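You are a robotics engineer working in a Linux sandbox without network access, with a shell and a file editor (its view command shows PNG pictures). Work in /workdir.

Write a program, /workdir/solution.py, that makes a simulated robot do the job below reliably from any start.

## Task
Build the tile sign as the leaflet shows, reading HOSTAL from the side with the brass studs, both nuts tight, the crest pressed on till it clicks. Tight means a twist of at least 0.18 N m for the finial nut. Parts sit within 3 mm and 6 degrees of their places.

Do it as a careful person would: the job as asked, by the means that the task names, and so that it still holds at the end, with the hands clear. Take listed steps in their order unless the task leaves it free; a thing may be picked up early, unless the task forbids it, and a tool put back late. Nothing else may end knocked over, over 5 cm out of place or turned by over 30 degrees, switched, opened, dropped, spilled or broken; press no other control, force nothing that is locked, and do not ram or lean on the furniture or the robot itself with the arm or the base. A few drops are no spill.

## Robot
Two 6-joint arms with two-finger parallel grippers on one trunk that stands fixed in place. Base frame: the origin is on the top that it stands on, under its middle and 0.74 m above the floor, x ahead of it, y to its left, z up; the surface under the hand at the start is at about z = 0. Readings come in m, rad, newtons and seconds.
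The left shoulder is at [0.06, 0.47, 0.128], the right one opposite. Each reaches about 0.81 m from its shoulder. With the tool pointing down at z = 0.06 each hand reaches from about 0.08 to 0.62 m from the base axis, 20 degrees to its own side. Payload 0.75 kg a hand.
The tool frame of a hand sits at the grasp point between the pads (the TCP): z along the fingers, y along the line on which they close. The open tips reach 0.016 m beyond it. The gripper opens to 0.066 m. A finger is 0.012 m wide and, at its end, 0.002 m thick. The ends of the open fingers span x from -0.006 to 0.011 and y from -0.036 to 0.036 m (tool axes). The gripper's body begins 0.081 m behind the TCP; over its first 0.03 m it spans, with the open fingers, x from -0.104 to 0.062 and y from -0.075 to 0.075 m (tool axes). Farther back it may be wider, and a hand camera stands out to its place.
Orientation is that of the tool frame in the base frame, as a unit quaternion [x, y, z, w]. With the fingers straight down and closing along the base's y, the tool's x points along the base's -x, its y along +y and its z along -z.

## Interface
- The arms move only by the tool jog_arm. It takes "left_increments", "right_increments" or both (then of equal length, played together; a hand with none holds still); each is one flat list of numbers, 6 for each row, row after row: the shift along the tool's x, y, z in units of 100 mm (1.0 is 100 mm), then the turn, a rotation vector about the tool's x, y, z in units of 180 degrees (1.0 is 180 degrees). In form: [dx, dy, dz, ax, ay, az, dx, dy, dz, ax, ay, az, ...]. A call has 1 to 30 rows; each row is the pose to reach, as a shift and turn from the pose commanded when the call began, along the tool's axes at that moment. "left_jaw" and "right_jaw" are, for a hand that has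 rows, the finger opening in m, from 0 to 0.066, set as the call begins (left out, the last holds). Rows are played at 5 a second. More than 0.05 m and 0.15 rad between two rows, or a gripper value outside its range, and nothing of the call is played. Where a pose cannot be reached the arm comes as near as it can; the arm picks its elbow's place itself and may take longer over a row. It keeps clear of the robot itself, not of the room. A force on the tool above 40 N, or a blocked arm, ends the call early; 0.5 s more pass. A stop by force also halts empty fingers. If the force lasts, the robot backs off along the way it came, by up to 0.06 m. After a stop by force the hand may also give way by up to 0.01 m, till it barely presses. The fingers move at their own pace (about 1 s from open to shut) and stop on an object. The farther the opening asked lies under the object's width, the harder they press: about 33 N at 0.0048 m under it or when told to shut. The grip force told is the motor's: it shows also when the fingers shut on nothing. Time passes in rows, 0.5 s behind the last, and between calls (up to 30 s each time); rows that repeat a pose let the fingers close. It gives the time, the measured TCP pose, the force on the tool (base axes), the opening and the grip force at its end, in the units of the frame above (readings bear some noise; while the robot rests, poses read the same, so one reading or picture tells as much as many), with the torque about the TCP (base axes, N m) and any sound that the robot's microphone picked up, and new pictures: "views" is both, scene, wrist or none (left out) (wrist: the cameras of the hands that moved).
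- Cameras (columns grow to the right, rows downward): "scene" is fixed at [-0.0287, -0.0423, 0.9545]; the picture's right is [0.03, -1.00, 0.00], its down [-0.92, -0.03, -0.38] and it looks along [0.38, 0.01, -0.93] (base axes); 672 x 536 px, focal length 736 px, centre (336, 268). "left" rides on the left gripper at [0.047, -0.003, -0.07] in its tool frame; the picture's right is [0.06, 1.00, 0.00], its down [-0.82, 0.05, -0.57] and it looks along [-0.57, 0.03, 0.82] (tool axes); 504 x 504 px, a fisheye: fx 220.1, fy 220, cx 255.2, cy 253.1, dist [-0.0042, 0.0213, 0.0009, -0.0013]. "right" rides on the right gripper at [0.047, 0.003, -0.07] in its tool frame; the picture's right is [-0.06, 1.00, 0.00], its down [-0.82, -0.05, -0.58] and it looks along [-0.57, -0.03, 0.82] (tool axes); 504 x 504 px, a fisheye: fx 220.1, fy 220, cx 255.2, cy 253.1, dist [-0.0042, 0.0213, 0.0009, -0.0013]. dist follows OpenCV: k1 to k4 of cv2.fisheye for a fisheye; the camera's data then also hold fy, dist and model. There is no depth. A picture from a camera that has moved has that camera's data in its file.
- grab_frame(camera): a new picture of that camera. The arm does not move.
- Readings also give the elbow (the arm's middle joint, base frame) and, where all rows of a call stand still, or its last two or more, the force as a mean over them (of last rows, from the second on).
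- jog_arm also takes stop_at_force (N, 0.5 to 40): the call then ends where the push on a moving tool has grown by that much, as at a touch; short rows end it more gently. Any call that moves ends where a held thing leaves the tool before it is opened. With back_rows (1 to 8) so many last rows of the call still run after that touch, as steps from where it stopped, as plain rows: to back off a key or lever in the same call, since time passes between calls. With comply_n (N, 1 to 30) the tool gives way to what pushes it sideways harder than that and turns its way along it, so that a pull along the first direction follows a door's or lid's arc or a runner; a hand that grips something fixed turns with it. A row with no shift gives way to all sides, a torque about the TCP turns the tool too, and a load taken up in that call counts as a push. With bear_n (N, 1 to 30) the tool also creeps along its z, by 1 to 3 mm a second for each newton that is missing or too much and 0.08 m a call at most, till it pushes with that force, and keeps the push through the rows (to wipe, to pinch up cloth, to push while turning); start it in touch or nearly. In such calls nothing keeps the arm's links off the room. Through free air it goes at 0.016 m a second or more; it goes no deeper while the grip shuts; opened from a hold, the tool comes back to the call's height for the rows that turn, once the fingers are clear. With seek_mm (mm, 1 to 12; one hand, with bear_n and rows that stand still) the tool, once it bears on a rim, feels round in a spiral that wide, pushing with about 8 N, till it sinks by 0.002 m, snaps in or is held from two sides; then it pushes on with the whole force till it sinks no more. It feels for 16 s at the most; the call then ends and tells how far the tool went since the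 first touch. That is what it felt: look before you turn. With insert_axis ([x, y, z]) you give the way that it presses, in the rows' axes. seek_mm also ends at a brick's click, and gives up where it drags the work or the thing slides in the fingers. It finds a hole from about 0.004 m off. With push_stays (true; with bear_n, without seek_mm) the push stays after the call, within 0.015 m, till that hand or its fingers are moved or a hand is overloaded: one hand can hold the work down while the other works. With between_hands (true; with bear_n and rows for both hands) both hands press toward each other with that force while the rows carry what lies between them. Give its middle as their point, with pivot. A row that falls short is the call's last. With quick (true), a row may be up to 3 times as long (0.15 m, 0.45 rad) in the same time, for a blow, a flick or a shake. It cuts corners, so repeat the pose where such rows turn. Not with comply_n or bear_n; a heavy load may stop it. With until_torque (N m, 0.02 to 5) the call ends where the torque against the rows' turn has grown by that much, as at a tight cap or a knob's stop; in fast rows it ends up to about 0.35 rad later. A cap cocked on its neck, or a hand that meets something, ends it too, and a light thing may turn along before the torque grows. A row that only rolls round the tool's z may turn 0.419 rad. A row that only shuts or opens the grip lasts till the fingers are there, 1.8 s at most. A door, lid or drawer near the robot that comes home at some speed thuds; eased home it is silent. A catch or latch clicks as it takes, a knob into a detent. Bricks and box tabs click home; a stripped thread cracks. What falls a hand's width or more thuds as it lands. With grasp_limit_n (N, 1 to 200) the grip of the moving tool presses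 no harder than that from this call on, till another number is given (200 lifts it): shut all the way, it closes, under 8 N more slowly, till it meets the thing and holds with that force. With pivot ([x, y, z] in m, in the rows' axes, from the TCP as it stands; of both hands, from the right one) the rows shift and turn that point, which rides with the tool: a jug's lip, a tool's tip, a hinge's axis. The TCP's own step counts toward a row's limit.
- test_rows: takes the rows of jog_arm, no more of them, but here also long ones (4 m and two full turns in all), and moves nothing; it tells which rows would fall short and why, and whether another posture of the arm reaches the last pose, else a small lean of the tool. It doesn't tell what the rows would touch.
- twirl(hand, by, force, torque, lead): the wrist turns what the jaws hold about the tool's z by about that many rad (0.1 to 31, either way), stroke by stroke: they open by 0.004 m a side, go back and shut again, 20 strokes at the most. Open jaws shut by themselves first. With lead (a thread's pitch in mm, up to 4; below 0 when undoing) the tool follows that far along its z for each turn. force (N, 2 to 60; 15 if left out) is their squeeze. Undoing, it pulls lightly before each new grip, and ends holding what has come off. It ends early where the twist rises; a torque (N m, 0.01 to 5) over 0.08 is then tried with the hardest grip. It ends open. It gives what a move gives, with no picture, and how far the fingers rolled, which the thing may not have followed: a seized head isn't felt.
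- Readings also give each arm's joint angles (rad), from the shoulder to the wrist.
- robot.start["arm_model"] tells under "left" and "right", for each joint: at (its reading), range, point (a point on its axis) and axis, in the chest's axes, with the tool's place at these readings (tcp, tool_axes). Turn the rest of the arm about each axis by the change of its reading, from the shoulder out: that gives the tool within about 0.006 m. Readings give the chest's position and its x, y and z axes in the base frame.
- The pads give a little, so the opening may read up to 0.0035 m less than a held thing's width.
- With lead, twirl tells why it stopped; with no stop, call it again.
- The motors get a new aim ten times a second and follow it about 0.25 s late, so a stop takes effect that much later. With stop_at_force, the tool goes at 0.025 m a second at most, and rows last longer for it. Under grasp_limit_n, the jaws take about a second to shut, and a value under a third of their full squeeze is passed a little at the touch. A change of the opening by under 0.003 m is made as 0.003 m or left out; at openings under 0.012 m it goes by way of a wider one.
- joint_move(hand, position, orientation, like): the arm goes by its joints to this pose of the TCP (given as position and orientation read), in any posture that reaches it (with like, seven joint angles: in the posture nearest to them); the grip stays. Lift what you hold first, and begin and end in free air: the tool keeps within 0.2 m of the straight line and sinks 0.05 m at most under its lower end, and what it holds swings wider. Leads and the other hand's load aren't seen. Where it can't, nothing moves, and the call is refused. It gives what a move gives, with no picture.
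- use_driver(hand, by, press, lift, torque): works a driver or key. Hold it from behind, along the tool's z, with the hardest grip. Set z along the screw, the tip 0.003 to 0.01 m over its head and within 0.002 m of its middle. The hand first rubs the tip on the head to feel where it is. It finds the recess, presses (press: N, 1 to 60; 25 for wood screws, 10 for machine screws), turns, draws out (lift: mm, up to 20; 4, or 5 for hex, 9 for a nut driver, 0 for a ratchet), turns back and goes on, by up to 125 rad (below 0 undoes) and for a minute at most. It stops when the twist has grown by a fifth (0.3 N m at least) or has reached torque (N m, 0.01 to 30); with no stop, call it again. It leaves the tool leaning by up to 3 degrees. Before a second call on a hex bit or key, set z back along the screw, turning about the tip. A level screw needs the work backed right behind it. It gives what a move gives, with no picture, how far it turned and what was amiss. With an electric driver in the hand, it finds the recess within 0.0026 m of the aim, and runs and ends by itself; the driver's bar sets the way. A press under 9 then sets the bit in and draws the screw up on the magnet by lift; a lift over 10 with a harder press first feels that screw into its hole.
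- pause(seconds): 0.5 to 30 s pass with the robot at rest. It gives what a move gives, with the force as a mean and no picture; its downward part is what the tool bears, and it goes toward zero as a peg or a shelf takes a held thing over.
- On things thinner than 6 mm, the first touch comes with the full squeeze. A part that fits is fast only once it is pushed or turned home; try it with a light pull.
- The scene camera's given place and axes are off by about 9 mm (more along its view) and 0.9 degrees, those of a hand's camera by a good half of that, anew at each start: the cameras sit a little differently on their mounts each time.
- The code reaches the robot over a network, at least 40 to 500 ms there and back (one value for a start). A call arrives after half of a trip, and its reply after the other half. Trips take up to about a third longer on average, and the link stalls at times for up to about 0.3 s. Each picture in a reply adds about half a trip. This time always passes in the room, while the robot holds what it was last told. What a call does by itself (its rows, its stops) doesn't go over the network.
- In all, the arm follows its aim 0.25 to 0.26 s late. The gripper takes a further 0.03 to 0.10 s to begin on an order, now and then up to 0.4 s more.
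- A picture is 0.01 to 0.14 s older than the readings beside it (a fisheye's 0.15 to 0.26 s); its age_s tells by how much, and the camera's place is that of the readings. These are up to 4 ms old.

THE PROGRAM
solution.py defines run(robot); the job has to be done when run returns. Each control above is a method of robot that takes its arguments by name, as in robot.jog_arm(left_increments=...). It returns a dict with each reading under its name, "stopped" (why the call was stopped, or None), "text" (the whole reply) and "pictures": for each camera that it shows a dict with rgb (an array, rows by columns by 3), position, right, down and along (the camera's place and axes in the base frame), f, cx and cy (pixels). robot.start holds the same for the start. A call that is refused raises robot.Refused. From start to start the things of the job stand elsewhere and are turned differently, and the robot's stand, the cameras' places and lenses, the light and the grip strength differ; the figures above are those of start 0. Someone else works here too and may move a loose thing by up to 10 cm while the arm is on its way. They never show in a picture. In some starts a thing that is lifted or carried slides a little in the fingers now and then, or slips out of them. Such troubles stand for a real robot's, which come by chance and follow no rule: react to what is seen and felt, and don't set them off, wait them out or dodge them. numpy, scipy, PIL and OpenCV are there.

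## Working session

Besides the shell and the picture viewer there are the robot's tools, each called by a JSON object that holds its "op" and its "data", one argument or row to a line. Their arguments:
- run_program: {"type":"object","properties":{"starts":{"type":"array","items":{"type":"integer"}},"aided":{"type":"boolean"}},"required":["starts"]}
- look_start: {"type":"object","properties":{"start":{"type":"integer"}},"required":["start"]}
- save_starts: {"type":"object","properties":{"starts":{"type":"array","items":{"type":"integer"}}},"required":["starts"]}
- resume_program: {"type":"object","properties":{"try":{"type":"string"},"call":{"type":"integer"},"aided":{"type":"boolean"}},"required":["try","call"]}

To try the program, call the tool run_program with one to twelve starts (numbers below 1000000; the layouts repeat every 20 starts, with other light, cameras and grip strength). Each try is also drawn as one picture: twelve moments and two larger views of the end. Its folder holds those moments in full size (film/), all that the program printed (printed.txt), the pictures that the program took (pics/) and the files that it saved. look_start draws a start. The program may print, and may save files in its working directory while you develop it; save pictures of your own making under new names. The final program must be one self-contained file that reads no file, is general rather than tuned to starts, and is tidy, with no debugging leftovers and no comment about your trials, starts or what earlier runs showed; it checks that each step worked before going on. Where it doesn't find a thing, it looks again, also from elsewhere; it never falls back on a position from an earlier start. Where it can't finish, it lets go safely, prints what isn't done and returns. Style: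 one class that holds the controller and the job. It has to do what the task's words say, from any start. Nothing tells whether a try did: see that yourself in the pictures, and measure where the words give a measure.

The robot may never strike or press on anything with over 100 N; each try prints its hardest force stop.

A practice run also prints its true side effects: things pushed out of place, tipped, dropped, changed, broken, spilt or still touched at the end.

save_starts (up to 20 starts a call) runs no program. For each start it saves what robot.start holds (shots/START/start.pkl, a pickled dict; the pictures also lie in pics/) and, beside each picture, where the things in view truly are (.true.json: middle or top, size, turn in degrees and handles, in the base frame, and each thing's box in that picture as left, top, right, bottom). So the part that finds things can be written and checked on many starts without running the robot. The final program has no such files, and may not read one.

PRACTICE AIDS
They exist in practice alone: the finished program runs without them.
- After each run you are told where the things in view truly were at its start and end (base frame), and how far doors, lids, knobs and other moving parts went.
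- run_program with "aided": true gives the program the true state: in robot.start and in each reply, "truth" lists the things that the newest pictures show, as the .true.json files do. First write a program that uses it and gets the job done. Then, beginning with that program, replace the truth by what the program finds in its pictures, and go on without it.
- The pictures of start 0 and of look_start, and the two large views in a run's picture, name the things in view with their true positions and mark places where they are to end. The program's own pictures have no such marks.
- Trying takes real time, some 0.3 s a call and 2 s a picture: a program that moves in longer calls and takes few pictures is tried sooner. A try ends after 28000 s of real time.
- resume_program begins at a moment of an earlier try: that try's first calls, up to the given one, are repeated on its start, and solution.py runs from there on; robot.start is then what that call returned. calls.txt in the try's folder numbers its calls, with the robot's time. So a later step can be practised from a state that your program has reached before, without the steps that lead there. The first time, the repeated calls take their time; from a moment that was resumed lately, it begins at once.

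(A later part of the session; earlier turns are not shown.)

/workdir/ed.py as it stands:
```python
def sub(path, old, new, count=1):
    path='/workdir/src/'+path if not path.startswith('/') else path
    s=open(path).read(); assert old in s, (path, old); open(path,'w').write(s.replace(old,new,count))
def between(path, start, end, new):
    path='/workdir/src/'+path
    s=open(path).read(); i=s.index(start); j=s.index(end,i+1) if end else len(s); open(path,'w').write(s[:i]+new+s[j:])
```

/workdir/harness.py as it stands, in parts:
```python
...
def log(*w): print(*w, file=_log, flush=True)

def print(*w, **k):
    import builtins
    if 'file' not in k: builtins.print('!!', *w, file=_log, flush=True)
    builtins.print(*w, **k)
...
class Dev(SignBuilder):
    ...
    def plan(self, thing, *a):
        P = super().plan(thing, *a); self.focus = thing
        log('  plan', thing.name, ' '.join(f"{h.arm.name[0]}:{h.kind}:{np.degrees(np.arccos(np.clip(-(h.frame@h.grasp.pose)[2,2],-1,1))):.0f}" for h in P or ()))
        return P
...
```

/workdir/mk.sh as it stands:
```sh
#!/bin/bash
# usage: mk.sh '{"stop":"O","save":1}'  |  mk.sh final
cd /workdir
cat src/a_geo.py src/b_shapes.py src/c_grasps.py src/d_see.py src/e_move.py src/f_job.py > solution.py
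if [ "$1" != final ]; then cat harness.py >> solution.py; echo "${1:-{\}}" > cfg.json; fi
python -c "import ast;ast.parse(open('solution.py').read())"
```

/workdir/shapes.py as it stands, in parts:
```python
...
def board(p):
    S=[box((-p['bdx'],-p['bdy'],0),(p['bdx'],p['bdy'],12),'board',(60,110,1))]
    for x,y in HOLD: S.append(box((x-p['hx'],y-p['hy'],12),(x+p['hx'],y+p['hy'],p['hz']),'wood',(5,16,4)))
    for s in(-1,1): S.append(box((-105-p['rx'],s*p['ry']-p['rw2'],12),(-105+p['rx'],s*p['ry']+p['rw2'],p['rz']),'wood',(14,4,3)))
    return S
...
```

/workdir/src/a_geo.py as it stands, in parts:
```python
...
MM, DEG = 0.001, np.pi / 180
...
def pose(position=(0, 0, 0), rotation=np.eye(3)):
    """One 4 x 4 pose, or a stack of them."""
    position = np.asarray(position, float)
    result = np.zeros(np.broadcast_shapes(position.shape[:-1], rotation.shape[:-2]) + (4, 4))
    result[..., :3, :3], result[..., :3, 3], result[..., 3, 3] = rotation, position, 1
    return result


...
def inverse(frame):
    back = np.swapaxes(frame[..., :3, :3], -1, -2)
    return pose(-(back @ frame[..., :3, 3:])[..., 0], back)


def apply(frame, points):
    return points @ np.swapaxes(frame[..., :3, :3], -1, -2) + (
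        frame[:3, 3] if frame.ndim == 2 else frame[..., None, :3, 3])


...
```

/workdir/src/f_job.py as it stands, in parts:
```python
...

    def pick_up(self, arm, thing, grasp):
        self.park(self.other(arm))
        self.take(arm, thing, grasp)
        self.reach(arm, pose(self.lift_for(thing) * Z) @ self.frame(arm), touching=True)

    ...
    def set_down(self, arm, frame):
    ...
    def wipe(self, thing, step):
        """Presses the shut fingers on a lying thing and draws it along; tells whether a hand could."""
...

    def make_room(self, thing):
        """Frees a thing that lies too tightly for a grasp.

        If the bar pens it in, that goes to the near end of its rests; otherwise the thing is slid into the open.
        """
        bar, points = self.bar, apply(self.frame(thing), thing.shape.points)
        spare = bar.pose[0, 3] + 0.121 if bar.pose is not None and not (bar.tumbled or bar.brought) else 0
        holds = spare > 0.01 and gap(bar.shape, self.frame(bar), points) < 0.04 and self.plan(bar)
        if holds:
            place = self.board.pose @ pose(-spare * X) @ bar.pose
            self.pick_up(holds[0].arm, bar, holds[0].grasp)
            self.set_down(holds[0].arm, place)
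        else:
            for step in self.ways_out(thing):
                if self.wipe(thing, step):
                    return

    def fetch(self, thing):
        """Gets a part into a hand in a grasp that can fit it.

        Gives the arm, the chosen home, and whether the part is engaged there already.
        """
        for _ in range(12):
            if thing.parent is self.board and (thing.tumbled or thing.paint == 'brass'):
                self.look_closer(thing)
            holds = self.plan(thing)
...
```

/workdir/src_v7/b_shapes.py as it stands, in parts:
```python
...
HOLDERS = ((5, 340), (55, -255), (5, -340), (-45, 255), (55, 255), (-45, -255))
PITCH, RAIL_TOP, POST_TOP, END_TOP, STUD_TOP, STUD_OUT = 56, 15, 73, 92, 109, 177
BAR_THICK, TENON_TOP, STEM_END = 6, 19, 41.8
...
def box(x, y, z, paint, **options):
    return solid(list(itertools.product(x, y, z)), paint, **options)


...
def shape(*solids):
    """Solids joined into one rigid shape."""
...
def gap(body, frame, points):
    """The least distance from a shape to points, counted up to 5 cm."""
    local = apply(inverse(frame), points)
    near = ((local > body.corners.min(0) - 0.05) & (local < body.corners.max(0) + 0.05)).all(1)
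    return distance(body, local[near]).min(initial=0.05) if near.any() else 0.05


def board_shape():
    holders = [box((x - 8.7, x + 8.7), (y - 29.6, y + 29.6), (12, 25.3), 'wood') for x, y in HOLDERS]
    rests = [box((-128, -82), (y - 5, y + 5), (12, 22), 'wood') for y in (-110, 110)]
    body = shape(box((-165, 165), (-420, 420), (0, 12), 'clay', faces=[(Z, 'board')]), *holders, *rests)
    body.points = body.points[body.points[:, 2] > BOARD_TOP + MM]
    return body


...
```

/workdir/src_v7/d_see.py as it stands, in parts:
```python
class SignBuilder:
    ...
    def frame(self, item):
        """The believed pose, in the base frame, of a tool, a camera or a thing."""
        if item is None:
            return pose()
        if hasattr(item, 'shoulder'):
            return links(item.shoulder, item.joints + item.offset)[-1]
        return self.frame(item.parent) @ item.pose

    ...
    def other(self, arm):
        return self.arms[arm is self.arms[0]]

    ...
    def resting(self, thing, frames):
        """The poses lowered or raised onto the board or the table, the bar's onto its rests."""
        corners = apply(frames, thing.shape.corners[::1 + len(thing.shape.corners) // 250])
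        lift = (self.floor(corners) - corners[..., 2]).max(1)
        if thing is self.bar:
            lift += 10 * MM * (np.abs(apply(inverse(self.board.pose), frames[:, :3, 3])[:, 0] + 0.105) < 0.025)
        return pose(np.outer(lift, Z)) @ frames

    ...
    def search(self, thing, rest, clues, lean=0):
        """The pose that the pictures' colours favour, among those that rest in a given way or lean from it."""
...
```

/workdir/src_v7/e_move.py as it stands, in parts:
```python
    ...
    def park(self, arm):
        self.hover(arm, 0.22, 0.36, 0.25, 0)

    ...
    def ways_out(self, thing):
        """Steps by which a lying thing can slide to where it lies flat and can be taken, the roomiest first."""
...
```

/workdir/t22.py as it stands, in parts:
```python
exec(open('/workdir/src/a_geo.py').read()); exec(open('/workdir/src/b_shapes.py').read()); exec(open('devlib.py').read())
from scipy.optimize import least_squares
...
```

```bash
cd /workdir; cat > /tmp/e.py <<'EOF'
from ed import *
between('f_job.py', '    def make_room(self, thing):', '    def fetch(self, thing):', '''    def make_room(self, thing):
        """Frees a thing that lies too tightly for a grasp.

        If the bar pens it in, that goes to the near end of its rests; otherwise the thing is slid into the open.
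        """
        bar, points = self.bar, apply(self.frame(thing), thing.shape.points)
        if bar.pose is not None and not (bar.tumbled or bar.brought):
            spare = bar.pose[0, 3] - (BAR_RESTS - 16) * MM
            holds = spare > 0.01 and gap(bar.shape, self.frame(bar), points) < 0.04 and self.plan(bar)
            if holds:
                arm, place = holds[0].arm, self.board.pose @ pose(-spare * X) @ bar.pose
                self.park(self.other(arm))
                self.pick_up(arm, bar, holds[0].grasp)
                return self.set_down(arm, place)
        for step in self.ways_out(thing):
            if self.wipe(thing, step):
                return

''')
sub('f_job.py', '''    def pick_up(self, arm, thing, grasp):
        self.park(self.other(arm))
''', '''    def pick_up(self, arm, thing, grasp):
''')
sub('b_shapes.py', '''PITCH, RAIL_TOP''', '''BAR_RESTS = -105   # the middle of the bar's two rests, along the board's x
PITCH, RAIL_TOP''')
sub('b_shapes.py', "box((-128, -82), (y - 5", "box((BAR_RESTS - 23, BAR_RESTS + 23), (y - 5")
sub('d_see.py', '''            lift += 10 * MM * (np.abs(apply(inverse(self.board.pose), frames[:, :3, 3])[:, 0] + 0.105) < 0.025)
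''', '''            across = apply(inverse(self.board.pose), frames[:, :3, 3])[:, 0] / MM
            lift += 10 * MM * (np.abs(across - BAR_RESTS) < 25)
''')
EOF
PYTHONPATH=. python /tmp/e.py; awk 'length>120' src/*.py; sed -n 60,160p src/a_geo.py; sed -n 306,378p src/d_see.py
```

```text
def apply(frame, points):
    return points @ np.swapaxes(frame[..., :3, :3], -1, -2) + (
        frame[:3, 3] if frame.ndim == 2 else frame[..., None, :3, 3])


def nudge(frame, step):
    """Shifts a frame by step[:3] and turns it about its own origin by step[3:]."""
    return pose(frame[..., :3, 3] + step[..., :3], (turn(step[..., 3:]) @ frame)[..., :3, :3])


def difference(frame, start):
    """The step that nudges start onto frame."""
    rotation = frame[..., :3, :3] @ np.swapaxes(start[..., :3, :3], -1, -2)
    return np.concatenate([frame[..., :3, 3] - start[..., :3, 3],
                           Rotation.from_matrix(rotation).as_rotvec()], -1)


def tool_pose(position, along, across):
    """The tool frame with the fingers along one direction, closing nearly along another."""
    along = unit(np.asarray(along, float))
    side = unit(np.cross(across, along))
    return pose(position, np.stack([side, np.cross(along, side), along], -1))


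def project(lens, points):
    """Fisheye pixels of points given in the camera's frame."""
    radius = np.maximum(np.hypot(points[..., 0], points[..., 1]), 1e-9)
    angle = np.arctan2(radius, points[..., 2])
    scale = angle * distortion(lens, angle) / radius
    return points[..., :2] * scale[..., None] * lens.focus + lens.centre


def sight_lines(lens, pixels):
    """Unit directions, in the camera's frame, of fisheye pixels."""
    flat = (pixels - lens.centre) / lens.focus
    angle = radius = np.maximum(np.linalg.norm(flat, axis=-1, keepdims=True), 1e-9)
    for _ in range(5):
        angle = radius / distortion(lens, angle)
    return np.concatenate([flat * np.sin(angle) / radius, np.cos(angle)], -1)


def distortion(lens, angle):
    square = np.minimum(angle * angle, 2.2)
    k1, k2, k3, k4 = lens.terms
    return 1 + square * (k1 + square * (k2 + square * (k3 + square * k4)))


# -------------------------------------------------------------------------------------- arms

CHAIN = ((Z, (0, 0, 0)), (Y, (0.05955, 0, 0.3)), (Y, (0, 0, 0.3)),
         (Z, (0, 0, 0)), (Y, (0, 0, 0)), (Z, (0, 0, 0.1998)))
LOWEST = np.array([-2.4, -1.6, 0.46, -2.75, 0.3, -2.92])
HIGHEST = np.array([2.4, 1.17, 2.85, 2.75, 2.1, 2.92])
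FRICTION = np.array([5, 11.5, 6, 1.5, 1.5, 4.5]) / 1000   # how far each joint trails its command
STIFFNESS = np.array([100, 220, 215, 70, 85, 22])         # N m for each radian beyond that


def read_pose(reply, hand):
    return pose(reply[hand + '_position'], Rotation.from_quat(reply[hand + '_orientation']).as_matrix())


def links(shoulder, joints):
    """The frames from the shoulder to the tool; frame i lies on the axis of joint i."""
    frames = [pose(shoulder)]
    for (axis, reach), angle in zip(CHAIN, np.moveaxis(joints, -1, 0)):
        frames.append(frames[-1] @ turn(axis, angle) @ pose(reach))
    return frames


def joints_for(shoulder, tool):
    """Elbow-up joint angles for tool poses; out of reach gives a straight arm."""
    (ahead, _, up), fore, hand = CHAIN[1][1], CHAIN[2][1][2], CHAIN[5][1][2]
    upper, crook = np.hypot(ahead, up), np.arctan2(ahead, up)
    x, y, z = np.moveaxis(tool[..., :3, 3] - hand * tool[..., :3, 2] - shoulder, -1, 0)
    span, lean, heading = np.sqrt(x * x + y * y + z * z), np.arctan2(np.hypot(x, y), z), np.arctan2(y, x)
    first = lean - np.arccos(np.clip((upper**2 + span**2 - fore**2) / (2 * upper * span), -1, 1))
    second = lean + np.arccos(np.clip((fore**2 + span**2 - upper**2) / (2 * fore * span), -1, 1))
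    rest = inverse(turn(Z, heading) @ turn(Y, second)) @ tool
    return np.stack([heading, first - crook, second - first + crook,
                     np.arctan2(rest[..., 1, 2], rest[..., 0, 2]),
                     np.arccos(np.clip(rest[..., 2, 2], -1, 1)),
                     np.arctan2(rest[..., 2, 1], -rest[..., 2, 0])], -1)


def evenly(shoulder, path, pace):
    """Postures along a path, so spaced that the tool goes `pace` at most from one to the next."""
    tools = links(shoulder, path)[-1]
    steps = np.linalg.norm(difference(tools[1:], tools[:-1]).reshape(-1, 2, 3), axis=2)
    marks = np.r_[0, np.cumsum((steps * (1, 0.3)).max(1) + 1e-9)]
    wanted = np.linspace(0, marks[-1], int(marks[-1] / pace) + 2)
    return np.column_stack([np.interp(wanted, marks, angles) for angles in path.T])


def strain(joints):
    """How awkward a posture is; infinite beyond the joints' working range."""
    room = np.minimum(joints - LOWEST, HIGHEST - joints)
    cost = (np.maximum(1 - room / 0.35, 0) ** 2).sum(-1) + 0.03 * (joints[..., 3::2] ** 2).sum(-1)
    return np.where(room.min(-1) > 0, cost, np.inf)


        along = unit(project(camera.lens, apply(to_camera, points + 1e-4 * tangents)) - pixels)
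        return pixels, along[:, ::-1] * (-1, 1)

    def finger_edges(self, arm):
        """The open fingers' outline, which tells how the camera sits on the hand."""
        points, tangents = [], []
        for side, (start, end, shares) in itertools.product((-1, 1), FINGER_OUTLINE):
            start, end = (np.array([start, end]) * MM + Y * arm.opening / 2) * (1, side, 1)
            points.append(start + shares[:, None] * (end - start))
            tangents.append(np.tile(side * unit(end - start), (len(shares), 1)))
        tool = self.frame(arm)
        points = apply(tool, np.vstack(points))
        pixels, normals = self.in_picture(arm.camera, points, np.vstack(tangents) @ tool[:3, :3].T)
        return Record(owners=[arm], owner=np.zeros(len(points), int), points=points, pixels=pixels,
                      normals=normals, steps=np.tile((70.0, 60, 50), (len(points), 1)), hues=np.zeros(3), glow=0)

    def thing_edges(self, view, things):
        """Samples of the things' edges that should show, each with its expected step in colour."""
        camera, scene = self.frame(view.camera), self.scene(view)
        eye = camera[:3, 3]
        edges = np.vstack([thing.shape.edges @ frame[:3, :3].T + np.outer((1, 0, 0, 0), frame[:3, 3])
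                           for thing, frame in zip(things, map(self.frame, things))])
        owner = np.repeat(np.arange(len(things)), [len(thing.shape.edges) for thing in things])
        facing = np.einsum('nkc,nc->nk', edges[:, 2:], eye - edges[:, 0]) > 0
        sharp = (edges[:, 2] * edges[:, 3]).sum(1) < 0.6
        kept = np.flatnonzero((facing[:, 0] != facing[:, 1]) | (facing[:, 0] & sharp))
        pixels, normals = self.in_picture(view.camera, edges[kept, 0], edges[kept, 1])
        shown = sample(view.free, pixels) > 0.99
        lines = edges[kept[shown], 0] - eye
        shown[shown] = cast(scene, eye, unit(lines))[0] > np.linalg.norm(lines, axis=1) - 0.4 * MM
        kept, pixels, normals = kept[shown], pixels[shown], normals[shown]
        cells = np.column_stack([pixels // 2.5, np.arctan2(*normals.T) % np.pi // 0.8, owner[kept]])
        apart = np.unique(cells, axis=0, return_index=True)[1]
        kept, pixels, normals = kept[apart], pixels[apart], normals[apart]
        beside = pixels + np.array([-1.6, -0.35, 0.35, 1.6])[:, None, None] * normals
        _, paint, colour = cast(scene, eye, sight_lines(view.camera.lens, beside.reshape(-1, 2)) @ camera[:3, :3].T)
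        colour = colour.reshape(4, -1, 3)
        outer, step, other = np.linalg.norm(np.diff(colour, axis=0), axis=2)
        clean = (step > 22) & (outer + other < 0.5 * step) & (paint.reshape(4, -1) != PAINT['unknown']).all(0)
        behind, ahead = colour[1:3, clean]
        return Record(owners=things, owner=owner[kept[clean]], points=edges[kept[clean], 0], pixels=pixels[clean],
                      normals=normals[clean], steps=ahead - behind, hues=unit(ahead + behind),
                      glow=(behind - ahead).sum(1) / (behind + ahead).sum(1))

    def edge_slopes(self, camera, edges):
        """How each filter slot moves each edge sample along its normal, in pixels."""
        frame = self.frame(camera)
        local = apply(inverse(frame), edges.points)
        moved = project(camera.lens, local + 1e-6 * frame[:3, None, :3])
        pull = ((moved - edges.pixels) * edges.normals).sum(-1).T / 1e-6
        wrench = np.hstack([pull, np.cross(edges.points, pull)])
        slopes = -wrench @ self.sensitivity(camera)
        for index, owner in enumerate(edges.owners):
            slopes[edges.owner == index] += wrench[edges.owner == index] @ self.sensitivity(owner)
        slopes[:, camera.slots[6]] = edges.glow
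        return slopes

    def refine(self, view, expected_edges):
        """An iterated, robust Kalman update by the edges of one picture, searched ever more narrowly."""
        camera, total = view.camera, np.zeros(len(self.doubt))
        posterior = self.doubt
        for narrowing in 0.6 ** np.arange(9):
            edges = expected_edges()
            edges.fitting = edges.visible = np.zeros(len(edges.owner), bool)
            if len(edges.owner) < 8:
                break
            slopes = self.edge_slopes(camera, edges)
            spread = np.sqrt(np.maximum(((slopes @ self.doubt) * slopes).sum(1), 0))
            reach = np.maximum(np.minimum(3 * spread, 70) * narrowing, 2.5)
            offsets, found, edges.visible = search_edges(view.image, view.free, edges, reach)
            offsets = offsets - camera.bloom * edges.glow + slopes @ total
            trust = found * np.minimum(1, 50 / np.bincount(edges.owner)[edges.owner]) / (0.16 * reach) ** 2
            estimate = total
```

```bash
cd /workdir; ./mk.sh '{"save":1}'; cp -r src src_v8
```

```text
(no output)
```

{"op": "run_program", "data": {
  "starts": [332,333,334,335,336,337,338,339,344,346,347,348]
}}

```text
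start 332: the program ran to its end; ended at 1263 s after 747 calls; force stops 0; side effects: none; picture: runs/049_start332/film.png
truly, at the start (base frame, m): sign stand middle [0.359, 0.025, 0.067], turned -89.0 degrees; blue letter tile middle [0.353, 0.365, 0.05], turned -89.0 degrees; yellow letter tile middle [0.413, -0.229, 0.05], turned -89.0 degrees; green letter tile middle [0.364, -0.315, 0.05], turned -89.0 degrees; orange letter tile middle [0.305, 0.28, 0.05], turned -89.0 degrees; red letter tile middle [0.405, 0.281, 0.05], turned -89.0 degrees; purple letter tile middle [0.313, -0.23, 0.05], turned -89.0 degrees; top bar middle [0.249, 0.024, 0.032], turned -89.0 degrees; finial nut middle [0.199, 0.113, 0.027], turned -74.0 degrees; finial nut middle [0.276, -0.226, 0.027], turned 32.0 degrees; flower crest middle [0.453, -0.303, 0.022], turned -47.0 degrees; beige work board middle [0.354, 0.025, 0.013], turned -89.0 degrees; tile sign leaflet middle [0.641, 0.009, 0.133], turned -90.0 degrees
truly, at the end (base frame, m): sign stand middle [0.359, 0.025, 0.067], turned -89.0 degrees; blue letter tile middle [0.356, 0.165, 0.066], turned -88.0 degrees; yellow letter tile middle [0.357, 0.109, 0.066], turned -89.0 degrees; green letter tile middle [0.358, 0.053, 0.066], turned -89.0 degrees; orange letter tile middle [0.359, -0.002, 0.066], turned -88.0 degrees; red letter tile middle [0.36, -0.059, 0.066], turned -88.0 degrees; purple letter tile middle [0.361, -0.115, 0.066], turned -88.0 degrees; top bar middle [0.359, 0.025, 0.114], turned -89.0 degrees; finial nut middle [0.356, 0.202, 0.125], turned -73.0 degrees; finial nut middle [0.361, -0.152, 0.125], turned 0.0 degrees; flower crest middle [0.359, 0.025, 0.145], turned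 91.0 degrees; beige work board middle [0.354, 0.025, 0.013], turned -89.0 degrees
crest: the crest slipped out of the fingers
crest: the crest slipped out of the fingers
The sign is built.
calls 747 looks 164 real 999

start 333: the program ran to its end; ended at 1461 s after 773 calls; force stops 0; side effects: none; picture: runs/049_start333/film.png
truly, at the start (base frame, m): sign stand middle [0.364, 0.029, 0.067], turned -90.0 degrees; blue letter tile middle [0.362, 0.369, 0.05], turned -90.0 degrees; yellow letter tile middle [0.415, -0.225, 0.05], turned -90.0 degrees; green letter tile middle [0.366, -0.311, 0.05], turned -90.0 degrees; orange letter tile middle [0.312, 0.284, 0.05], turned -90.0 degrees; red letter tile middle [0.412, 0.285, 0.05], turned -90.0 degrees; purple letter tile middle [0.315, -0.226, 0.05], turned -90.0 degrees; top bar middle [0.254, 0.029, 0.032], turned -90.0 degrees; finial nut middle [0.407, 0.446, 0.027], turned -156.0 degrees; finial nut middle [0.167, 0.017, 0.011], turned 72.0 degrees; flower crest middle [0.487, -0.1, 0.022], turned -167.0 degrees; beige work board middle [0.359, 0.029, 0.013], turned -90.0 degrees; tile sign leaflet middle [0.64, 0.05, 0.133], turned -90.0 degrees
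truly, at the end (base frame, m): sign stand middle [0.363, 0.029, 0.067], turned -90.0 degrees; blue letter tile middle [0.363, 0.169, 0.066], turned -89.0 degrees; yellow letter tile middle [0.363, 0.113, 0.066], turned -90.0 degrees; green letter tile middle [0.364, 0.058, 0.066], turned -89.0 degrees; orange letter tile middle [0.364, 0.0, 0.066], turned -89.0 degrees; red letter tile middle [0.364, -0.055, 0.066], turned -90.0 degrees; purple letter tile middle [0.364, -0.111, 0.066], turned -90.0 degrees; top bar middle [0.363, 0.029, 0.114], turned -90.0 degrees; finial nut middle [0.362, 0.206, 0.125], turned 168.0 degrees; finial nut middle [0.364, -0.148, 0.125], turned 28.0 degrees; flower crest middle [0.363, 0.029, 0.145], turned 90.0 degrees; beige work board middle [0.359, 0.029, 0.013], turned -90.0 degrees
bar: the bar slipped out of the fingers
second nut: there is no room to take the second nut this way
The sign is built.
calls 773 looks 177 real 1162

start 334: the program ran to its end; ended at 1535 s after 756 calls; force stops 0; side effects: none; picture: runs/049_start334/film.png
truly, at the start (base frame, m): sign stand middle [0.367, -0.091, 0.067], turned -90.0 degrees; blue letter tile middle [0.366, 0.249, 0.05], turned -90.0 degrees; yellow letter tile middle [0.417, -0.346, 0.05], turned -90.0 degrees; green letter tile middle [0.367, -0.431, 0.05], turned -90.0 degrees; orange letter tile middle [0.316, 0.164, 0.05], turned -90.0 degrees; red letter tile middle [0.416, 0.164, 0.05], turned -90.0 degrees; purple letter tile middle [0.317, -0.346, 0.05], turned -90.0 degrees; top bar middle [0.257, -0.091, 0.032], turned -90.0 degrees; finial nut middle [0.405, 0.247, 0.027], turned 29.0 degrees; finial nut middle [0.162, -0.076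, 0.011], turned -78.0 degrees; flower crest middle [0.462, 0.129, 0.022], turned 96.0 degrees; beige work board middle [0.362, -0.091, 0.013], turned -90.0 degrees; tile sign leaflet middle [0.64, -0.1, 0.133], turned -90.0 degrees
truly, at the end (base frame, m): sign stand middle [0.367, -0.091, 0.067], turned -90.0 degrees; blue letter tile middle [0.367, 0.049, 0.066], turned -90.0 degrees; yellow letter tile middle [0.367, -0.007, 0.066], turned -90.0 degrees; green letter tile middle [0.367, -0.063, 0.066], turned -91.0 degrees; orange letter tile middle [0.367, -0.118, 0.066], turned -90.0 degrees; red letter tile middle [0.367, -0.174, 0.066], turned -91.0 degrees; purple letter tile middle [0.367, -0.23, 0.066], turned -91.0 degrees; top bar middle [0.367, -0.09, 0.114], turned -90.0 degrees; finial nut middle [0.366, 0.086, 0.125], turned -7.0 degrees; finial nut middle [0.367, -0.268, 0.125], turned -6.0 degrees; flower crest middle [0.367, -0.09, 0.145], turned 90.0 degrees; beige work board middle [0.362, -0.091, 0.013], turned -90.0 degrees
H: a pose is out of the left arm's reach
The sign is built.
calls 756 looks 167 real 1144

start 335: the program ran to its end; ended at 1156 s after 709 calls; force stops 0; side effects: none; picture: runs/049_start335/film.png
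truly, at the start (base frame, m): sign stand middle [0.375, 0.0, 0.067], turned -90.0 degrees; blue letter tile middle [0.375, 0.34, 0.05], turned -90.0 degrees; yellow letter tile middle [0.425, -0.255, 0.05], turned -90.0 degrees; green letter tile middle [0.375, -0.34, 0.05], turned -90.0 degrees; orange letter tile middle [0.325, 0.255, 0.05], turned -90.0 degrees; red letter tile middle [0.425, 0.255, 0.05], turned -90.0 degrees; purple letter tile middle [0.325, -0.255, 0.05], turned -90.0 degrees; top bar middle [0.265, 0.0, 0.032], turned -90.0 degrees; finial nut middle [0.487, 0.003, 0.027], turned -102.0 degrees; finial nut middle [0.381, -0.392, 0.027], turned 174.0 degrees; flower crest middle [0.195, -0.059, 0.017], turned 120.0 degrees; beige work board middle [0.37, 0.0, 0.013], turned -90.0 degrees; tile sign leaflet middle [0.644, -0.018, 0.133], turned -91.0 degrees
truly, at the end (base frame, m): sign stand middle [0.375, 0.0, 0.067], turned -90.0 degrees; blue letter tile middle [0.375, 0.14, 0.066], turned -89.0 degrees; yellow letter tile middle [0.375, 0.084, 0.066], turned -90.0 degrees; green letter tile middle [0.375, 0.028, 0.066], turned -91.0 degrees; orange letter tile middle [0.375, -0.028, 0.066], turned -90.0 degrees; red letter tile middle [0.375, -0.083, 0.066], turned -90.0 degrees; purple letter tile middle [0.375, -0.14, 0.066], turned -90.0 degrees; top bar middle [0.374, -0.001, 0.114], turned -90.0 degrees; finial nut middle [0.375, 0.177, 0.125], turned -154.0 degrees; finial nut middle [0.375, -0.177, 0.125], turned 116.0 degrees; flower crest middle [0.374, -0.001, 0.145], turned 91.0 degrees
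crest: the crest slipped out of the fingers
The sign is built.
calls 709 looks 153 real 971

start 336: the program ran to its end; ended at 1448 s after 810 calls; force stops 0; side effects: none; picture: runs/049_start336/film.png
truly, at the start (base frame, m): sign stand middle [0.366, 0.012, 0.067], turned -89.0 degrees; blue letter tile middle [0.363, 0.352, 0.05], turned -89.0 degrees; yellow letter tile middle [0.418, -0.243, 0.05], turned -89.0 degrees; green letter tile middle [0.369, -0.328, 0.05], turned -89.0 degrees; orange letter tile middle [0.313, 0.266, 0.05], turned -89.0 degrees; red letter tile middle [0.413, 0.267, 0.05], turned -89.0 degrees; purple letter tile middle [0.318, -0.244, 0.05], turned -89.0 degrees; top bar middle [0.256, 0.011, 0.032], turned -89.0 degrees; finial nut middle [0.492, -0.061, 0.027], turned 19.0 degrees; finial nut middle [0.215, 0.075, 0.027], turned 163.0 degrees; flower crest middle [0.431, -0.334, 0.022], turned 134.0 degrees; beige work board middle [0.361, 0.012, 0.013], turned -89.0 degrees; tile sign leaflet middle [0.64, 0.0, 0.133], turned -90.0 degrees
truly, at the end (base frame, m): sign stand middle [0.366, 0.013, 0.067], turned -89.0 degrees; blue letter tile middle [0.365, 0.153, 0.066], turned -89.0 degrees; yellow letter tile middle [0.365, 0.096, 0.066], turned -89.0 degrees; green letter tile middle [0.366, 0.041, 0.066], turned -90.0 degrees; orange letter tile middle [0.366, -0.015, 0.066], turned -89.0 degrees; red letter tile middle [0.367, -0.072, 0.066], turned -89.0 degrees; purple letter tile middle [0.368, -0.127, 0.066], turned -89.0 degrees; top bar middle [0.366, 0.012, 0.114], turned -89.0 degrees; finial nut middle [0.368, -0.164, 0.125], turned 66.0 degrees; finial nut middle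 [0.364, 0.19, 0.125], turned -166.0 degrees; flower crest middle [0.366, 0.012, 0.145], turned 90.0 degrees
first nut: the first nut is not where it was seen
crest: the stand is not where it was seen
The sign is built.
calls 810 looks 177 real 1149

start 337: the program ran to its end; ended at 1199 s after 685 calls; force stops 0; side effects: none; picture: runs/049_start337/film.png
truly, at the start (base frame, m): sign stand middle [0.353, 0.002, 0.067], turned -87.0 degrees; blue letter tile middle [0.338, 0.341, 0.05], turned -87.0 degrees; yellow letter tile middle [0.414, -0.251, 0.05], turned -87.0 degrees; green letter tile middle [0.368, -0.338, 0.05], turned -87.0 degrees; orange letter tile middle [0.292, 0.254, 0.05], turned -87.0 degrees; red letter tile middle [0.392, 0.259, 0.05], turned -87.0 degrees; purple letter tile middle [0.314, -0.255, 0.05], turned -87.0 degrees; top bar middle [0.243, -0.003, 0.032], turned -87.0 degrees; finial nut middle [0.194, 0.089, 0.027], turned 95.0 degrees; finial nut middle [0.474, -0.038, 0.027], turned 171.0 degrees; flower crest middle [0.476, 0.037, 0.022], turned -137.0 degrees; beige work board middle [0.348, 0.001, 0.013], turned -87.0 degrees; tile sign leaflet middle [0.64, 0.0, 0.133], turned -90.0 degrees
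truly, at the end (base frame, m): sign stand middle [0.353, 0.001, 0.067], turned -88.0 degrees; blue letter tile middle [0.347, 0.141, 0.066], turned -87.0 degrees; yellow letter tile middle [0.349, 0.086, 0.066], turned -87.0 degrees; green letter tile middle [0.351, 0.03, 0.066], turned -88.0 degrees; orange letter tile middle [0.354, -0.027, 0.066], turned -88.0 degrees; red letter tile middle [0.356, -0.082, 0.066], turned -88.0 degrees; purple letter tile middle [0.359, -0.139, 0.066], turned -87.0 degrees; top bar middle [0.352, 0.002, 0.113], turned -88.0 degrees; finial nut middle [0.345, 0.178, 0.125], turned 109.0 degrees; finial nut middle [0.36, -0.175, 0.125], turned -177.0 degrees; flower crest middle [0.352, 0.002, 0.145], turned 93.0 degrees
first nut: the fingers slid off the first nut
second nut: the fingers slid off the second nut
The sign is built.
calls 685 looks 144 real 979

start 338: the program ran to its end; ended at 1357 s after 685 calls; force stops 0; side effects: none; picture: runs/049_start338/film.png
truly, at the start (base frame, m): sign stand middle [0.346, -0.081, 0.067], turned -88.0 degrees; blue letter tile middle [0.333, 0.259, 0.05], turned -88.0 degrees; yellow letter tile middle [0.406, -0.334, 0.05], turned -88.0 degrees; green letter tile middle [0.36, -0.421, 0.05], turned -88.0 degrees; orange letter tile middle [0.286, 0.172, 0.05], turned -88.0 degrees; red letter tile middle [0.386, 0.176, 0.05], turned -88.0 degrees; purple letter tile middle [0.306, -0.338, 0.05], turned -88.0 degrees; top bar middle [0.236, -0.085, 0.032], turned -88.0 degrees; finial nut middle [0.458, 0.149, 0.027], turned 113.0 degrees; finial nut middle [0.345, -0.54, 0.011], turned 112.0 degrees; flower crest middle [0.445, 0.008, 0.022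], turned 89.0 degrees; beige work board middle [0.341, -0.081, 0.013], turned -88.0 degrees; tile sign leaflet middle [0.641, -0.108, 0.133], turned -92.0 degrees
truly, at the end (base frame, m): sign stand middle [0.346, -0.081, 0.067], turned -88.0 degrees; blue letter tile middle [0.341, 0.059, 0.066], turned -87.0 degrees; yellow letter tile middle [0.343, 0.004, 0.066], turned -87.0 degrees; green letter tile middle [0.345, -0.053, 0.066], turned -87.0 degrees; orange letter tile middle [0.348, -0.109, 0.066], turned -88.0 degrees; red letter tile middle [0.349, -0.164, 0.066], turned -88.0 degrees; purple letter tile middle [0.352, -0.221, 0.066], turned -87.0 degrees; top bar middle [0.346, -0.081, 0.114], turned -88.0 degrees; finial nut middle [0.339, 0.096, 0.125], turned 61.0 degrees; finial nut middle [0.353, -0.258, 0.125], turned -74.0 degrees; flower crest middle [0.346, -0.081, 0.145], turned 92.0 degrees; beige work board middle [0.341, -0.081, 0.013], turned -88.0 degrees
first nut: the first nut slipped out of the fingers
The sign is built.
calls 685 looks 161 real 1040

start 339: the program ran to its end; ended at 1306 s after 691 calls; force stops 0; side effects: none; picture: runs/049_start339/film.png
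truly, at the start (base frame, m): sign stand middle [0.302, 0.009, 0.067], turned -89.0 degrees; blue letter tile middle [0.347, 0.328, 0.05], turned -90.0 degrees; yellow letter tile middle [0.398, -0.267, 0.05], turned -90.0 degrees; green letter tile middle [0.348, -0.352, 0.05], turned -90.0 degrees; orange letter tile middle [0.297, 0.243, 0.05], turned -90.0 degrees; red letter tile middle [0.397, 0.243, 0.05], turned -90.0 degrees; purple letter tile middle [0.298, -0.267, 0.05], turned -90.0 degrees; top bar middle [0.238, -0.012, 0.032], turned -90.0 degrees; finial nut middle [0.377, 0.136, 0.027], turned -116.0 degrees; finial nut middle [0.397, 0.061, 0.027], turned -178.0 degrees; flower crest middle [0.457, -0.22, 0.022], turned -171.0 degrees; beige work board middle [0.343, -0.012, 0.013], turned -90.0 degrees; tile sign leaflet middle [0.629, 0.002, 0.133], turned -88.0 degrees
truly, at the end (base frame, m): sign stand middle [0.302, 0.009, 0.067], turned -89.0 degrees; blue letter tile middle [0.3, 0.149, 0.066], turned -90.0 degrees; yellow letter tile middle [0.301, 0.094, 0.066], turned -89.0 degrees; green letter tile middle [0.301, 0.037, 0.066], turned -90.0 degrees; orange letter tile middle [0.302, -0.02, 0.066], turned -90.0 degrees; red letter tile middle [0.303, -0.075, 0.066], turned -90.0 degrees; purple letter tile middle [0.303, -0.131, 0.066], turned -89.0 degrees; top bar middle [0.301, 0.009, 0.114], turned -89.0 degrees; finial nut middle [0.3, 0.186, 0.125], turned -31.0 degrees; finial nut middle [0.304, -0.168, 0.125], turned 172.0 degrees; flower crest middle [0.301, 0.009, 0.145], turned 90.0 degrees; beige work board middle [0.343, -0.012, 0.013], turned -90.0 degrees
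The sign is built.
calls 691 looks 159 real 1082

start 344: the program ran to its end; ended at 1064 s after 620 calls; force stops 0; side effects: none; picture: runs/049_start344/film.png
truly, at the start (base frame, m): sign stand middle [0.363, -0.129, 0.067], turned -91.0 degrees; blue letter tile middle [0.371, 0.211, 0.05], turned -91.0 degrees; yellow letter tile middle [0.407, -0.385, 0.05], turned -91.0 degrees; green letter tile middle [0.355, -0.469, 0.05], turned -91.0 degrees; orange letter tile middle [0.319, 0.127, 0.05], turned -91.0 degrees; red letter tile middle [0.419, 0.124, 0.05], turned -91.0 degrees; purple letter tile middle [0.307, -0.383, 0.05], turned -91.0 degrees; top bar middle [0.253, -0.127, 0.032], turned -91.0 degrees; finial nut middle [0.369, 0.328, 0.011], turned 111.0 degrees; finial nut middle [0.257, -0.434, 0.027], turned -104.0 degrees; flower crest middle [0.461, -0.345, 0.022], turned -27.0 degrees; beige work board middle [0.358, -0.129, 0.013], turned -91.0 degrees; tile sign leaflet middle [0.647, -0.077, 0.133], turned -91.0 degrees
truly, at the end (base frame, m): sign stand middle [0.363, -0.129, 0.067], turned -91.0 degrees; blue letter tile middle [0.366, 0.011, 0.066], turned -91.0 degrees; yellow letter tile middle [0.365, -0.044, 0.066], turned -92.0 degrees; green letter tile middle [0.363, -0.1, 0.066], turned -92.0 degrees; orange letter tile middle [0.362, -0.156, 0.066], turned -92.0 degrees; red letter tile middle [0.361, -0.212, 0.066], turned -92.0 degrees; purple letter tile middle [0.359, -0.268, 0.066], turned -92.0 degrees; top bar middle [0.362, -0.129, 0.114], turned -92.0 degrees; finial nut middle [0.367, 0.048, 0.125], turned 40.0 degrees; finial nut middle [0.359, -0.306, 0.125], turned -109.0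 degrees; flower crest middle [0.362, -0.129, 0.145], turned 88.0 degrees; beige work board middle [0.358, -0.129, 0.013], turned -91.0 degrees
second nut: the fingers slid off the second nut
The sign is built.
calls 620 looks 140 real 895

start 346: the program ran to its end; ended at 1374 s after 761 calls; force stops 0; side effects: none; picture: runs/049_start346/film.png
truly, at the start (base frame, m): sign stand middle [0.335, 0.052, 0.067], turned 97.0 degrees; blue letter tile middle [0.336, 0.385, 0.05], turned -88.0 degrees; yellow letter tile middle [0.41, -0.208, 0.05], turned -88.0 degrees; green letter tile middle [0.363, -0.295, 0.05], turned -88.0 degrees; orange letter tile middle [0.29, 0.298, 0.05], turned -88.0 degrees; red letter tile middle [0.39, 0.302, 0.05], turned -88.0 degrees; purple letter tile middle [0.31, -0.212, 0.05], turned -88.0 degrees; top bar middle [0.24, 0.041, 0.032], turned -88.0 degrees; finial nut middle [0.19, 0.263, 0.027], turned 170.0 degrees; finial nut middle [0.375, -0.182, 0.027], turned 86.0 degrees; flower crest middle [0.468, 0.127, 0.022], turned 74.0 degrees; beige work board middle [0.345, 0.045, 0.013], turned -88.0 degrees; tile sign leaflet middle [0.647, 0.013, 0.133], turned -90.0 degrees
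truly, at the end (base frame, m): sign stand middle [0.335, 0.052, 0.067], turned 97.0 degrees; blue letter tile middle [0.353, -0.087, 0.066], turned 98.0 degrees; yellow letter tile middle [0.346, -0.03, 0.066], turned 97.0 degrees; green letter tile middle [0.339, 0.025, 0.066], turned 97.0 degrees; orange letter tile middle [0.332, 0.08, 0.066], turned 97.0 degrees; red letter tile middle [0.325, 0.136, 0.066], turned 98.0 degrees; purple letter tile middle [0.318, 0.191, 0.066], turned 98.0 degrees; top bar middle [0.336, 0.052, 0.114], turned -83.0 degrees; finial nut middle [0.313, 0.228, 0.125], turned 159.0 degrees; finial nut middle [0.358, -0.123, 0.125], turned -8.0 degrees; flower crest middle [0.336, 0.052, 0.145], turned 97.0 degrees; beige work board middle [0.345, 0.045, 0.013], turned -88.0 degrees
first nut: the first nut is not where it was seen
The sign is built.
calls 761 looks 175 real 1122

start 347: the program ran to its end; ended at 1112 s after 651 calls; force stops 0; side effects: none; picture: runs/049_start347/film.png
truly, at the start (base frame, m): sign stand middle [0.363, -0.035, 0.067], turned -91.0 degrees; blue letter tile middle [0.367, 0.305, 0.05], turned -91.0 degrees; yellow letter tile middle [0.41, -0.291, 0.05], turned -91.0 degrees; green letter tile middle [0.359, -0.375, 0.05], turned -91.0 degrees; orange letter tile middle [0.316, 0.22, 0.05], turned -91.0 degrees; red letter tile middle [0.416, 0.219, 0.05], turned -91.0 degrees; purple letter tile middle [0.31, -0.29, 0.05], turned -91.0 degrees; top bar middle [0.253, -0.034, 0.032], turned -91.0 degrees; finial nut middle [0.227, 0.237, 0.027], turned -49.0 degrees; finial nut middle [0.478, 0.052, 0.027], turned 67.0 degrees; flower crest middle [0.507, -0.29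, 0.021], turned 101.0 degrees; beige work board middle [0.358, -0.035, 0.013], turned -91.0 degrees; tile sign leaflet middle [0.64, 0.0, 0.133], turned -90.0 degrees
truly, at the end (base frame, m): sign stand middle [0.362, -0.035, 0.067], turned -91.0 degrees; blue letter tile middle [0.365, 0.104, 0.066], turned -91.0 degrees; yellow letter tile middle [0.363, 0.049, 0.066], turned -91.0 degrees; green letter tile middle [0.363, -0.007, 0.066], turned -91.0 degrees; orange letter tile middle [0.361, -0.063, 0.066], turned -91.0 degrees; red letter tile middle [0.361, -0.119, 0.066], turned -91.0 degrees; purple letter tile middle [0.36, -0.175, 0.066], turned -91.0 degrees; top bar middle [0.361, -0.035, 0.113], turned 89.0 degrees; finial nut middle [0.365, 0.142, 0.125], turned -79.0 degrees; finial nut middle [0.359, -0.212, 0.125], turned 14.0 degrees; flower crest middle [0.361, -0.035, 0.145], turned 88.0 degrees
The sign is built.
calls 651 looks 142 real 935

start 348: the program ran to its end; ended at 1400 s after 807 calls; force stops 0; side effects: none; picture: runs/049_start348/film.png
truly, at the start (base frame, m): sign stand middle [0.371, -0.1, 0.067], turned -90.0 degrees; blue letter tile middle [0.368, 0.24, 0.05], turned -90.0 degrees; yellow letter tile middle [0.423, -0.354, 0.05], turned -90.0 degrees; green letter tile middle [0.374, -0.44, 0.05], turned -90.0 degrees; orange letter tile middle [0.319, 0.155, 0.05], turned -90.0 degrees; purple letter tile middle [0.323, -0.355, 0.05], turned -90.0 degrees; top bar middle [0.261, -0.101, 0.032], turned -90.0 degrees; finial nut middle [0.247, 0.225, 0.027], turned 9.0 degrees; finial nut middle [0.268, -0.406, 0.027], turned -119.0 degrees; flower crest middle [0.495, -0.186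, 0.022], turned 100.0 degrees; beige work board middle [0.366, -0.1, 0.013], turned -90.0 degrees; tile sign leaflet middle [0.645, 0.033, 0.133], turned -89.0 degrees
truly, at the end (base frame, m): sign stand middle [0.37, -0.099, 0.067], turned -90.0 degrees; blue letter tile middle [0.369, 0.041, 0.066], turned -89.0 degrees; yellow letter tile middle [0.37, -0.016, 0.066], turned -89.0 degrees; green letter tile middle [0.371, -0.071, 0.066], turned -90.0 degrees; orange letter tile middle [0.37, -0.127, 0.066], turned -90.0 degrees; red letter tile middle [0.371, -0.183, 0.066], turned -90.0 degrees; purple letter tile middle [0.372, -0.238, 0.066], turned -90.0 degrees; top bar middle [0.37, -0.1, 0.114], turned -90.0 degrees; finial nut middle [0.369, 0.078, 0.125], turned -10.0 degrees; finial nut middle [0.372, -0.276, 0.125], turned -137.0 degrees; flower crest middle [0.37, -0.1, 0.145], turned 93.0 degrees; beige work board middle [0.366, -0.1, 0.013], turned -90.0 degrees
crest: the crest would not go in
The sign is built.
calls 807 looks 172 real 1109
```

```bash
cd /workdir; cat > t54.py <<'EOF'
import re,sys,glob
for f in sorted(sum((glob.glob(f'runs/{p}_start*/log.txt') for p in sys.argv[1:]),[])):
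    L=open(f).read().split('\n'); out=''
    for i,l in enumerate(L):
        if l.startswith('== ') and 'nut' in l: out+=' |'
        if l.startswith('!! ') and 'nut:' in l: out+=' !'+l.split(': ')[1][4:16].replace(' ','_')
        m=re.search(r'jaws (.) 0.0 -> (2\d\.\d) (\d\d\.\d)N',l)
        if m and float(m[3])>22 and 'roll' in L[i+1]:
            T=[]
            for k in L[i+1:]:
                q=re.search(r'roll . (\S+) -> (\S+) T(\S+)',k)
                if not q: break
                T.append(float(q[3]))
            T=sorted(T+[0]); out+=f' {T[-2]*100:.0f}/{T[-1]*100:.0f}({len(T)-1})'
    print(f[5:-8].replace('_start','/'),out)
EOF
python t54.py 049; n=$(grep -n "slid off the first" runs/049_start337/log.txt | head -1 | cut -d: -f1); sed -n "$((n-32)),$((n+30))p" runs/049_start337/log.txt | grep -v "find " | cut -c1-150 | sed 's/  */ /g'
```

```text
049/332  | 32/32(18) 32/33(17) | 30/31(15) 31/31(18)
049/333  | 34/40(16) | !e_is_no_room 36/37(15)
049/334  | 35/36(8) | 34/38(9)
049/335  | 34/38(5) | 32/35(18) 33/35(17)
049/336  | !first_nut_is 31/33(17) 32/33(18) | 34/34(14)
049/337  | !fingers_slid 30/33(18) 31/33(14) | !fingers_slid 43/48(4)
049/338  | !first_nut_sl 36/39(6) | 35/35(10)
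049/339  | |
049/344  | 35/38(9) | !fingers_slid 38/41(2)
049/346  | !first_nut_is 28/33(18) 34/34(4) | 36/36(15)
049/347  | 36/39(6) | 35/36(10)
049/348  | 13/13(18) 33/37(18) | 35/36(6)
 #404 roll r 2.75 -> 2.735 T0.04
 #405 jaws r 42.0 -> 41.4 0.1N
 #406 reach r by[-0.3 0.1 5.1] err[-0.2 -0.7 -1.5][-0.2 0.2 -0.6] F[ 2.2 1.4 -0.2]
 #407 roll r -2.75 -> -2.743 T-0.04
 #408 look100 r stand:75/341 first:85/92 first nut@[ 0.5 -176.9 101.5][ 0. 0.1 -0. ]
 #409 reach r by[ 1. -0.3 -3.5] err[0.4 0.6 0.8][ 0.1 -0.1 -0.2] F[-0.1 0.7 0.7]
 #410 jaws r 0.0 -> 25.2 15.2N
 #411 roll r 2.75 -> 2.741 T0.09
 #412 jaws r 42.0 -> 42.1 0.0N
 #413 reach r by[-0.7 0. 3.9] err[-0.3 -0.9 -0. ][-0.1 0.2 -0.1] F[ 0.1 0.2 -2.6]
 #414 roll r -2.75 -> -2.743 T-0.01
 #415 look101 r stand:75/344 first:85/94 first nut@[ 0.5 -176.9 100.6][ 0. 0.1 -0. ]
 #416 reach r by[-0.3 -0.3 -6.6] err[0.6 0.8 0.6][ 0.5 -0.4 0.4] F[ 0.2 -0.2 1.4]
 #417 jaws r 0.0 -> 24.5 16.4N
 #418 roll r 2.75 -> 2.735 T0.07
 #419 jaws r 42.0 -> 42.5 0.1N
 #420 reach r by[-0.7 0.2 6.1] err[-1.2 -1.3 -1.3][-0.6 0.3 -0.1] F[ 0.4 -0.3 -2.2]
 #421 roll r -2.75 -> -2.735 T-0.01
 #422 look102 r stand:75/355 first:81/94 first nut@[ 0.5 -176.9 100. ][ 0. 0.2 -0. ]
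 #423 reach r by[ 1.4 -1.2 -5.9] err[1.8 1.5 2.1][ 0.3 -0.2 -0.1] F[-0.1 -0.5 1.1]
 #424 reach r by[-1.8 -1.5 -2.1] err[0.8 0. 0.2][ 0.1 0.1 -0.1] F[ 2.2 2.7 -0.1]
 #425 jaws r 0.0 -> 25.6 16.0N
 #426 roll r 2.75 -> 2.742 T0.04
 #427 jaws r 42.0 -> 42.5 0.1N
 #428 reach r by[0.1 0.8 3. ] err[-2. -0.7 -2.2][-0.4 0.3 -0. ] F[-2.7 -2.3 -0.3]
 #429 roll r -2.75 -> -2.736 T-0.01
 #430 look103 r stand:75/337 first:86/98 first nut@[ 0.5 -176.9 99. ][ 0. 0.2 -0. ]
 #431 reach r by[ 0.8 -0.1 -1.6] err[0.9 1.2 0.4][ 0.3 -0.4 0.4] F[1. 0.7 1.5]
 #432 jaws r 0.0 -> 25.6 15.7N
 #433 ** jog_arm {'stopped': 'stopped in row 14 (right hand): the held thing left the tool; the commanded pose is now the measured one'}
 #433 roll r 2.75 -> 2.456 T0.03
 #434 jaws r 42.0 -> 41.8 0.0N
!! first nut: the fingers slid off the first nut
 #437 jaws r 59.8 -> 59.8 0.0N
 #438 reach r by[-1.3 -2.5 54.9] err[-1.6 -0.9 -0.8][-0.3 0.5 -0.1] F[-0.6 0.7 -1.4]
 #439 jaws l 66.0 -> 65.5 0.1N
 #440 jaws r 66.0 -> 65.5 0.1N
 plan first nut r:start:0 r:goal:0
 #441 jaws r 44.0 -> 43.6 0.1N
 #442 travel r to[ 366.9 -174.8 183.3] q[43. 13. 81. 2. 88. 11.] droop[-2.2 20.8 11.8 -2.2 -0.2 -2.2]
 #443 look104 r stand:99/176 first:68/76 first nut@[ 0.3 -176.9 98.5][ 0.1 0.1 -0. ]
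 #444 reach r by[ 1.6 2.2 -25.2] err[1.4 0.8 2.5][ 0.1 -0.3 -0.1] F[0.5 0.5 0.5]
 #445 look105 r stand:96/191 first:78/83 first nut@[ 0.2 -176.9 98.2][ 0.1 0.1 -0.1]
 #446 reach r by[ -1.6 -0.6 -24.9] err[-0.8 0.4 0.2][ 0.5 0.2 -0.2] F[0. 1.4 1.8]
 #447 reach r by[ 0.8 -0.3 -6.2] err[-0.2 0.6 -0.9][-0.1 -0.1 0.3] F[0.3 0.4 2.1]
 #448 jaws r 0.0 -> 25.2 33.2N
 #449 ** jog_arm {'stopped': 'stopped in row 3 (right hand): the torque grew by the amount asked; the commanded pose is now the measured one'}
 #449 roll r 2.75 -> 0.619 T-0.47
 #450 jaws r 42.0 -> 42.1 0.0N
 #451 reach r by[-0. -0.5 4.6] err[-0.7 -0.4 -2. ][-0.1 0.2 1.1] F[ 0.1 -0.5 -1. ]
 #452 roll r -2.75 -> -2.771 T-0.03
 #453 look106 r stand:75/342 first:87/98 first nut@[ 0.5 -177. 98.1][ 0.1 0.1 -0. ]
 #454 reach r by[-3.8 -0.4 -3.2] err[1.6 0.2 1. ][ 0.3 -0.4 -0.1] F[ 2.7 1.9 -0.7]
 #455 reach r by[-1.6 -0.2 -1. ] err[-0.8 -1. -0.5][-0.4 0.3 0. ] F[0.8 0.1 0.2]
 #456 reach r by[0.8 1. 0.5] err[-0.2 0.5 0. ][ 0.3 -0.2 -0.1] F[3. 2.1 0. ]
 #457 jaws r 0.0 -> 25.2 32.9N
 #458 roll r -2.70 -> -2.740 T0.17
 #459 roll r -2.66 -> -2.699 T0.16
 #460 roll r -2.62 -> -2.652 T0.18
 #461 roll r -2.58 -> -2.610 T0.13
 #462 roll r -2.54 -> -2.572 T0.21
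 #463 roll r -2.50 -> -2.540 T0.17
 #464 roll r -2.46 -> -2.497 T0.22
```

```bash
cd /workdir; awk '/^== first nut/{p=1} /^== crest/{p=0} p' runs/049_start339/log.txt | grep "jaws . 0.0\|roll\|^==\|^!!" | awk '/roll/{if($4!="-2.75") printf "%s ", $7; next} {printf "\n%s ", $0}' | sed 's/  */ /g' | cut -c1-200; grep -h "jaws . 0.0 -> [4-9]\.\|jaws . 0.0 -> 1[89]" runs/04[89]_start*/log.txt | awk '{print $NF}' | tr -d N | sort -n | awk '{a[NR]=$1} END{print a[1],a[int(NR*.05)],a[int(NR/2)],a[NR]}'
```

```text
== first nut at call 356 clock 656.3 real 615 
 #374 jaws l 0.0 -> 24.8 33.5N 
 #398 jaws r 0.0 -> 24.8 33.3N 
 #423 jaws r 0.0 -> 25.2 33.2N T0.04 
 #450 jaws r 0.0 -> 24.4 15.3N T0.05 
 #457 jaws r 0.0 -> 25.2 15.6N T0.09 
 #464 jaws r 0.0 -> 25.2 15.6N T0.05 
 #471 jaws r 0.0 -> 24.4 16.3N T0.05 
 #478 jaws r 0.0 -> 24.8 16.2N T0.06 
 #485 jaws r 0.0 -> 25.5 16.2N T0.06 
 #492 jaws r 0.0 -> 25.2 15.7N T-0.21 
 #504 jaws r 0.0 -> 24.4 33.2N T0.36 T0.39 
== second nut at call 510 clock 971.5 real 859 
 #528 jaws l 0.0 -> 25.2 32.9N T0.06 
 #555 jaws l 0.0 -> 25.5 16.2N T0.08 
 #562 jaws l 0.0 -> 25.2 15.9N T0.07 
 #569 jaws l 0.0 -> 24.4 15.4N T0.07 
 #576 jaws l 0.0 -> 25.2 16.2N T0.04 
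 #583 jaws l 0.0 -> 25.5 16.1N T0.04 
 #590 jaws l 0.0 -> 24.4 16.2N T0.01 
 #597 jaws l 0.0 -> 25.2 16.0N T-0.1 
 #604 jaws l 0.0 -> 25.2 33.1N T0.15 T0.16 T0.21 T0.23 T0.28 T0.28 T0.27 T0.25 T0.24 T0.27 T0.24 T0.24 T0.27 T0.28 T0.29 T0.37 T0.42 
26.4 27.2 30.9 34.1
```

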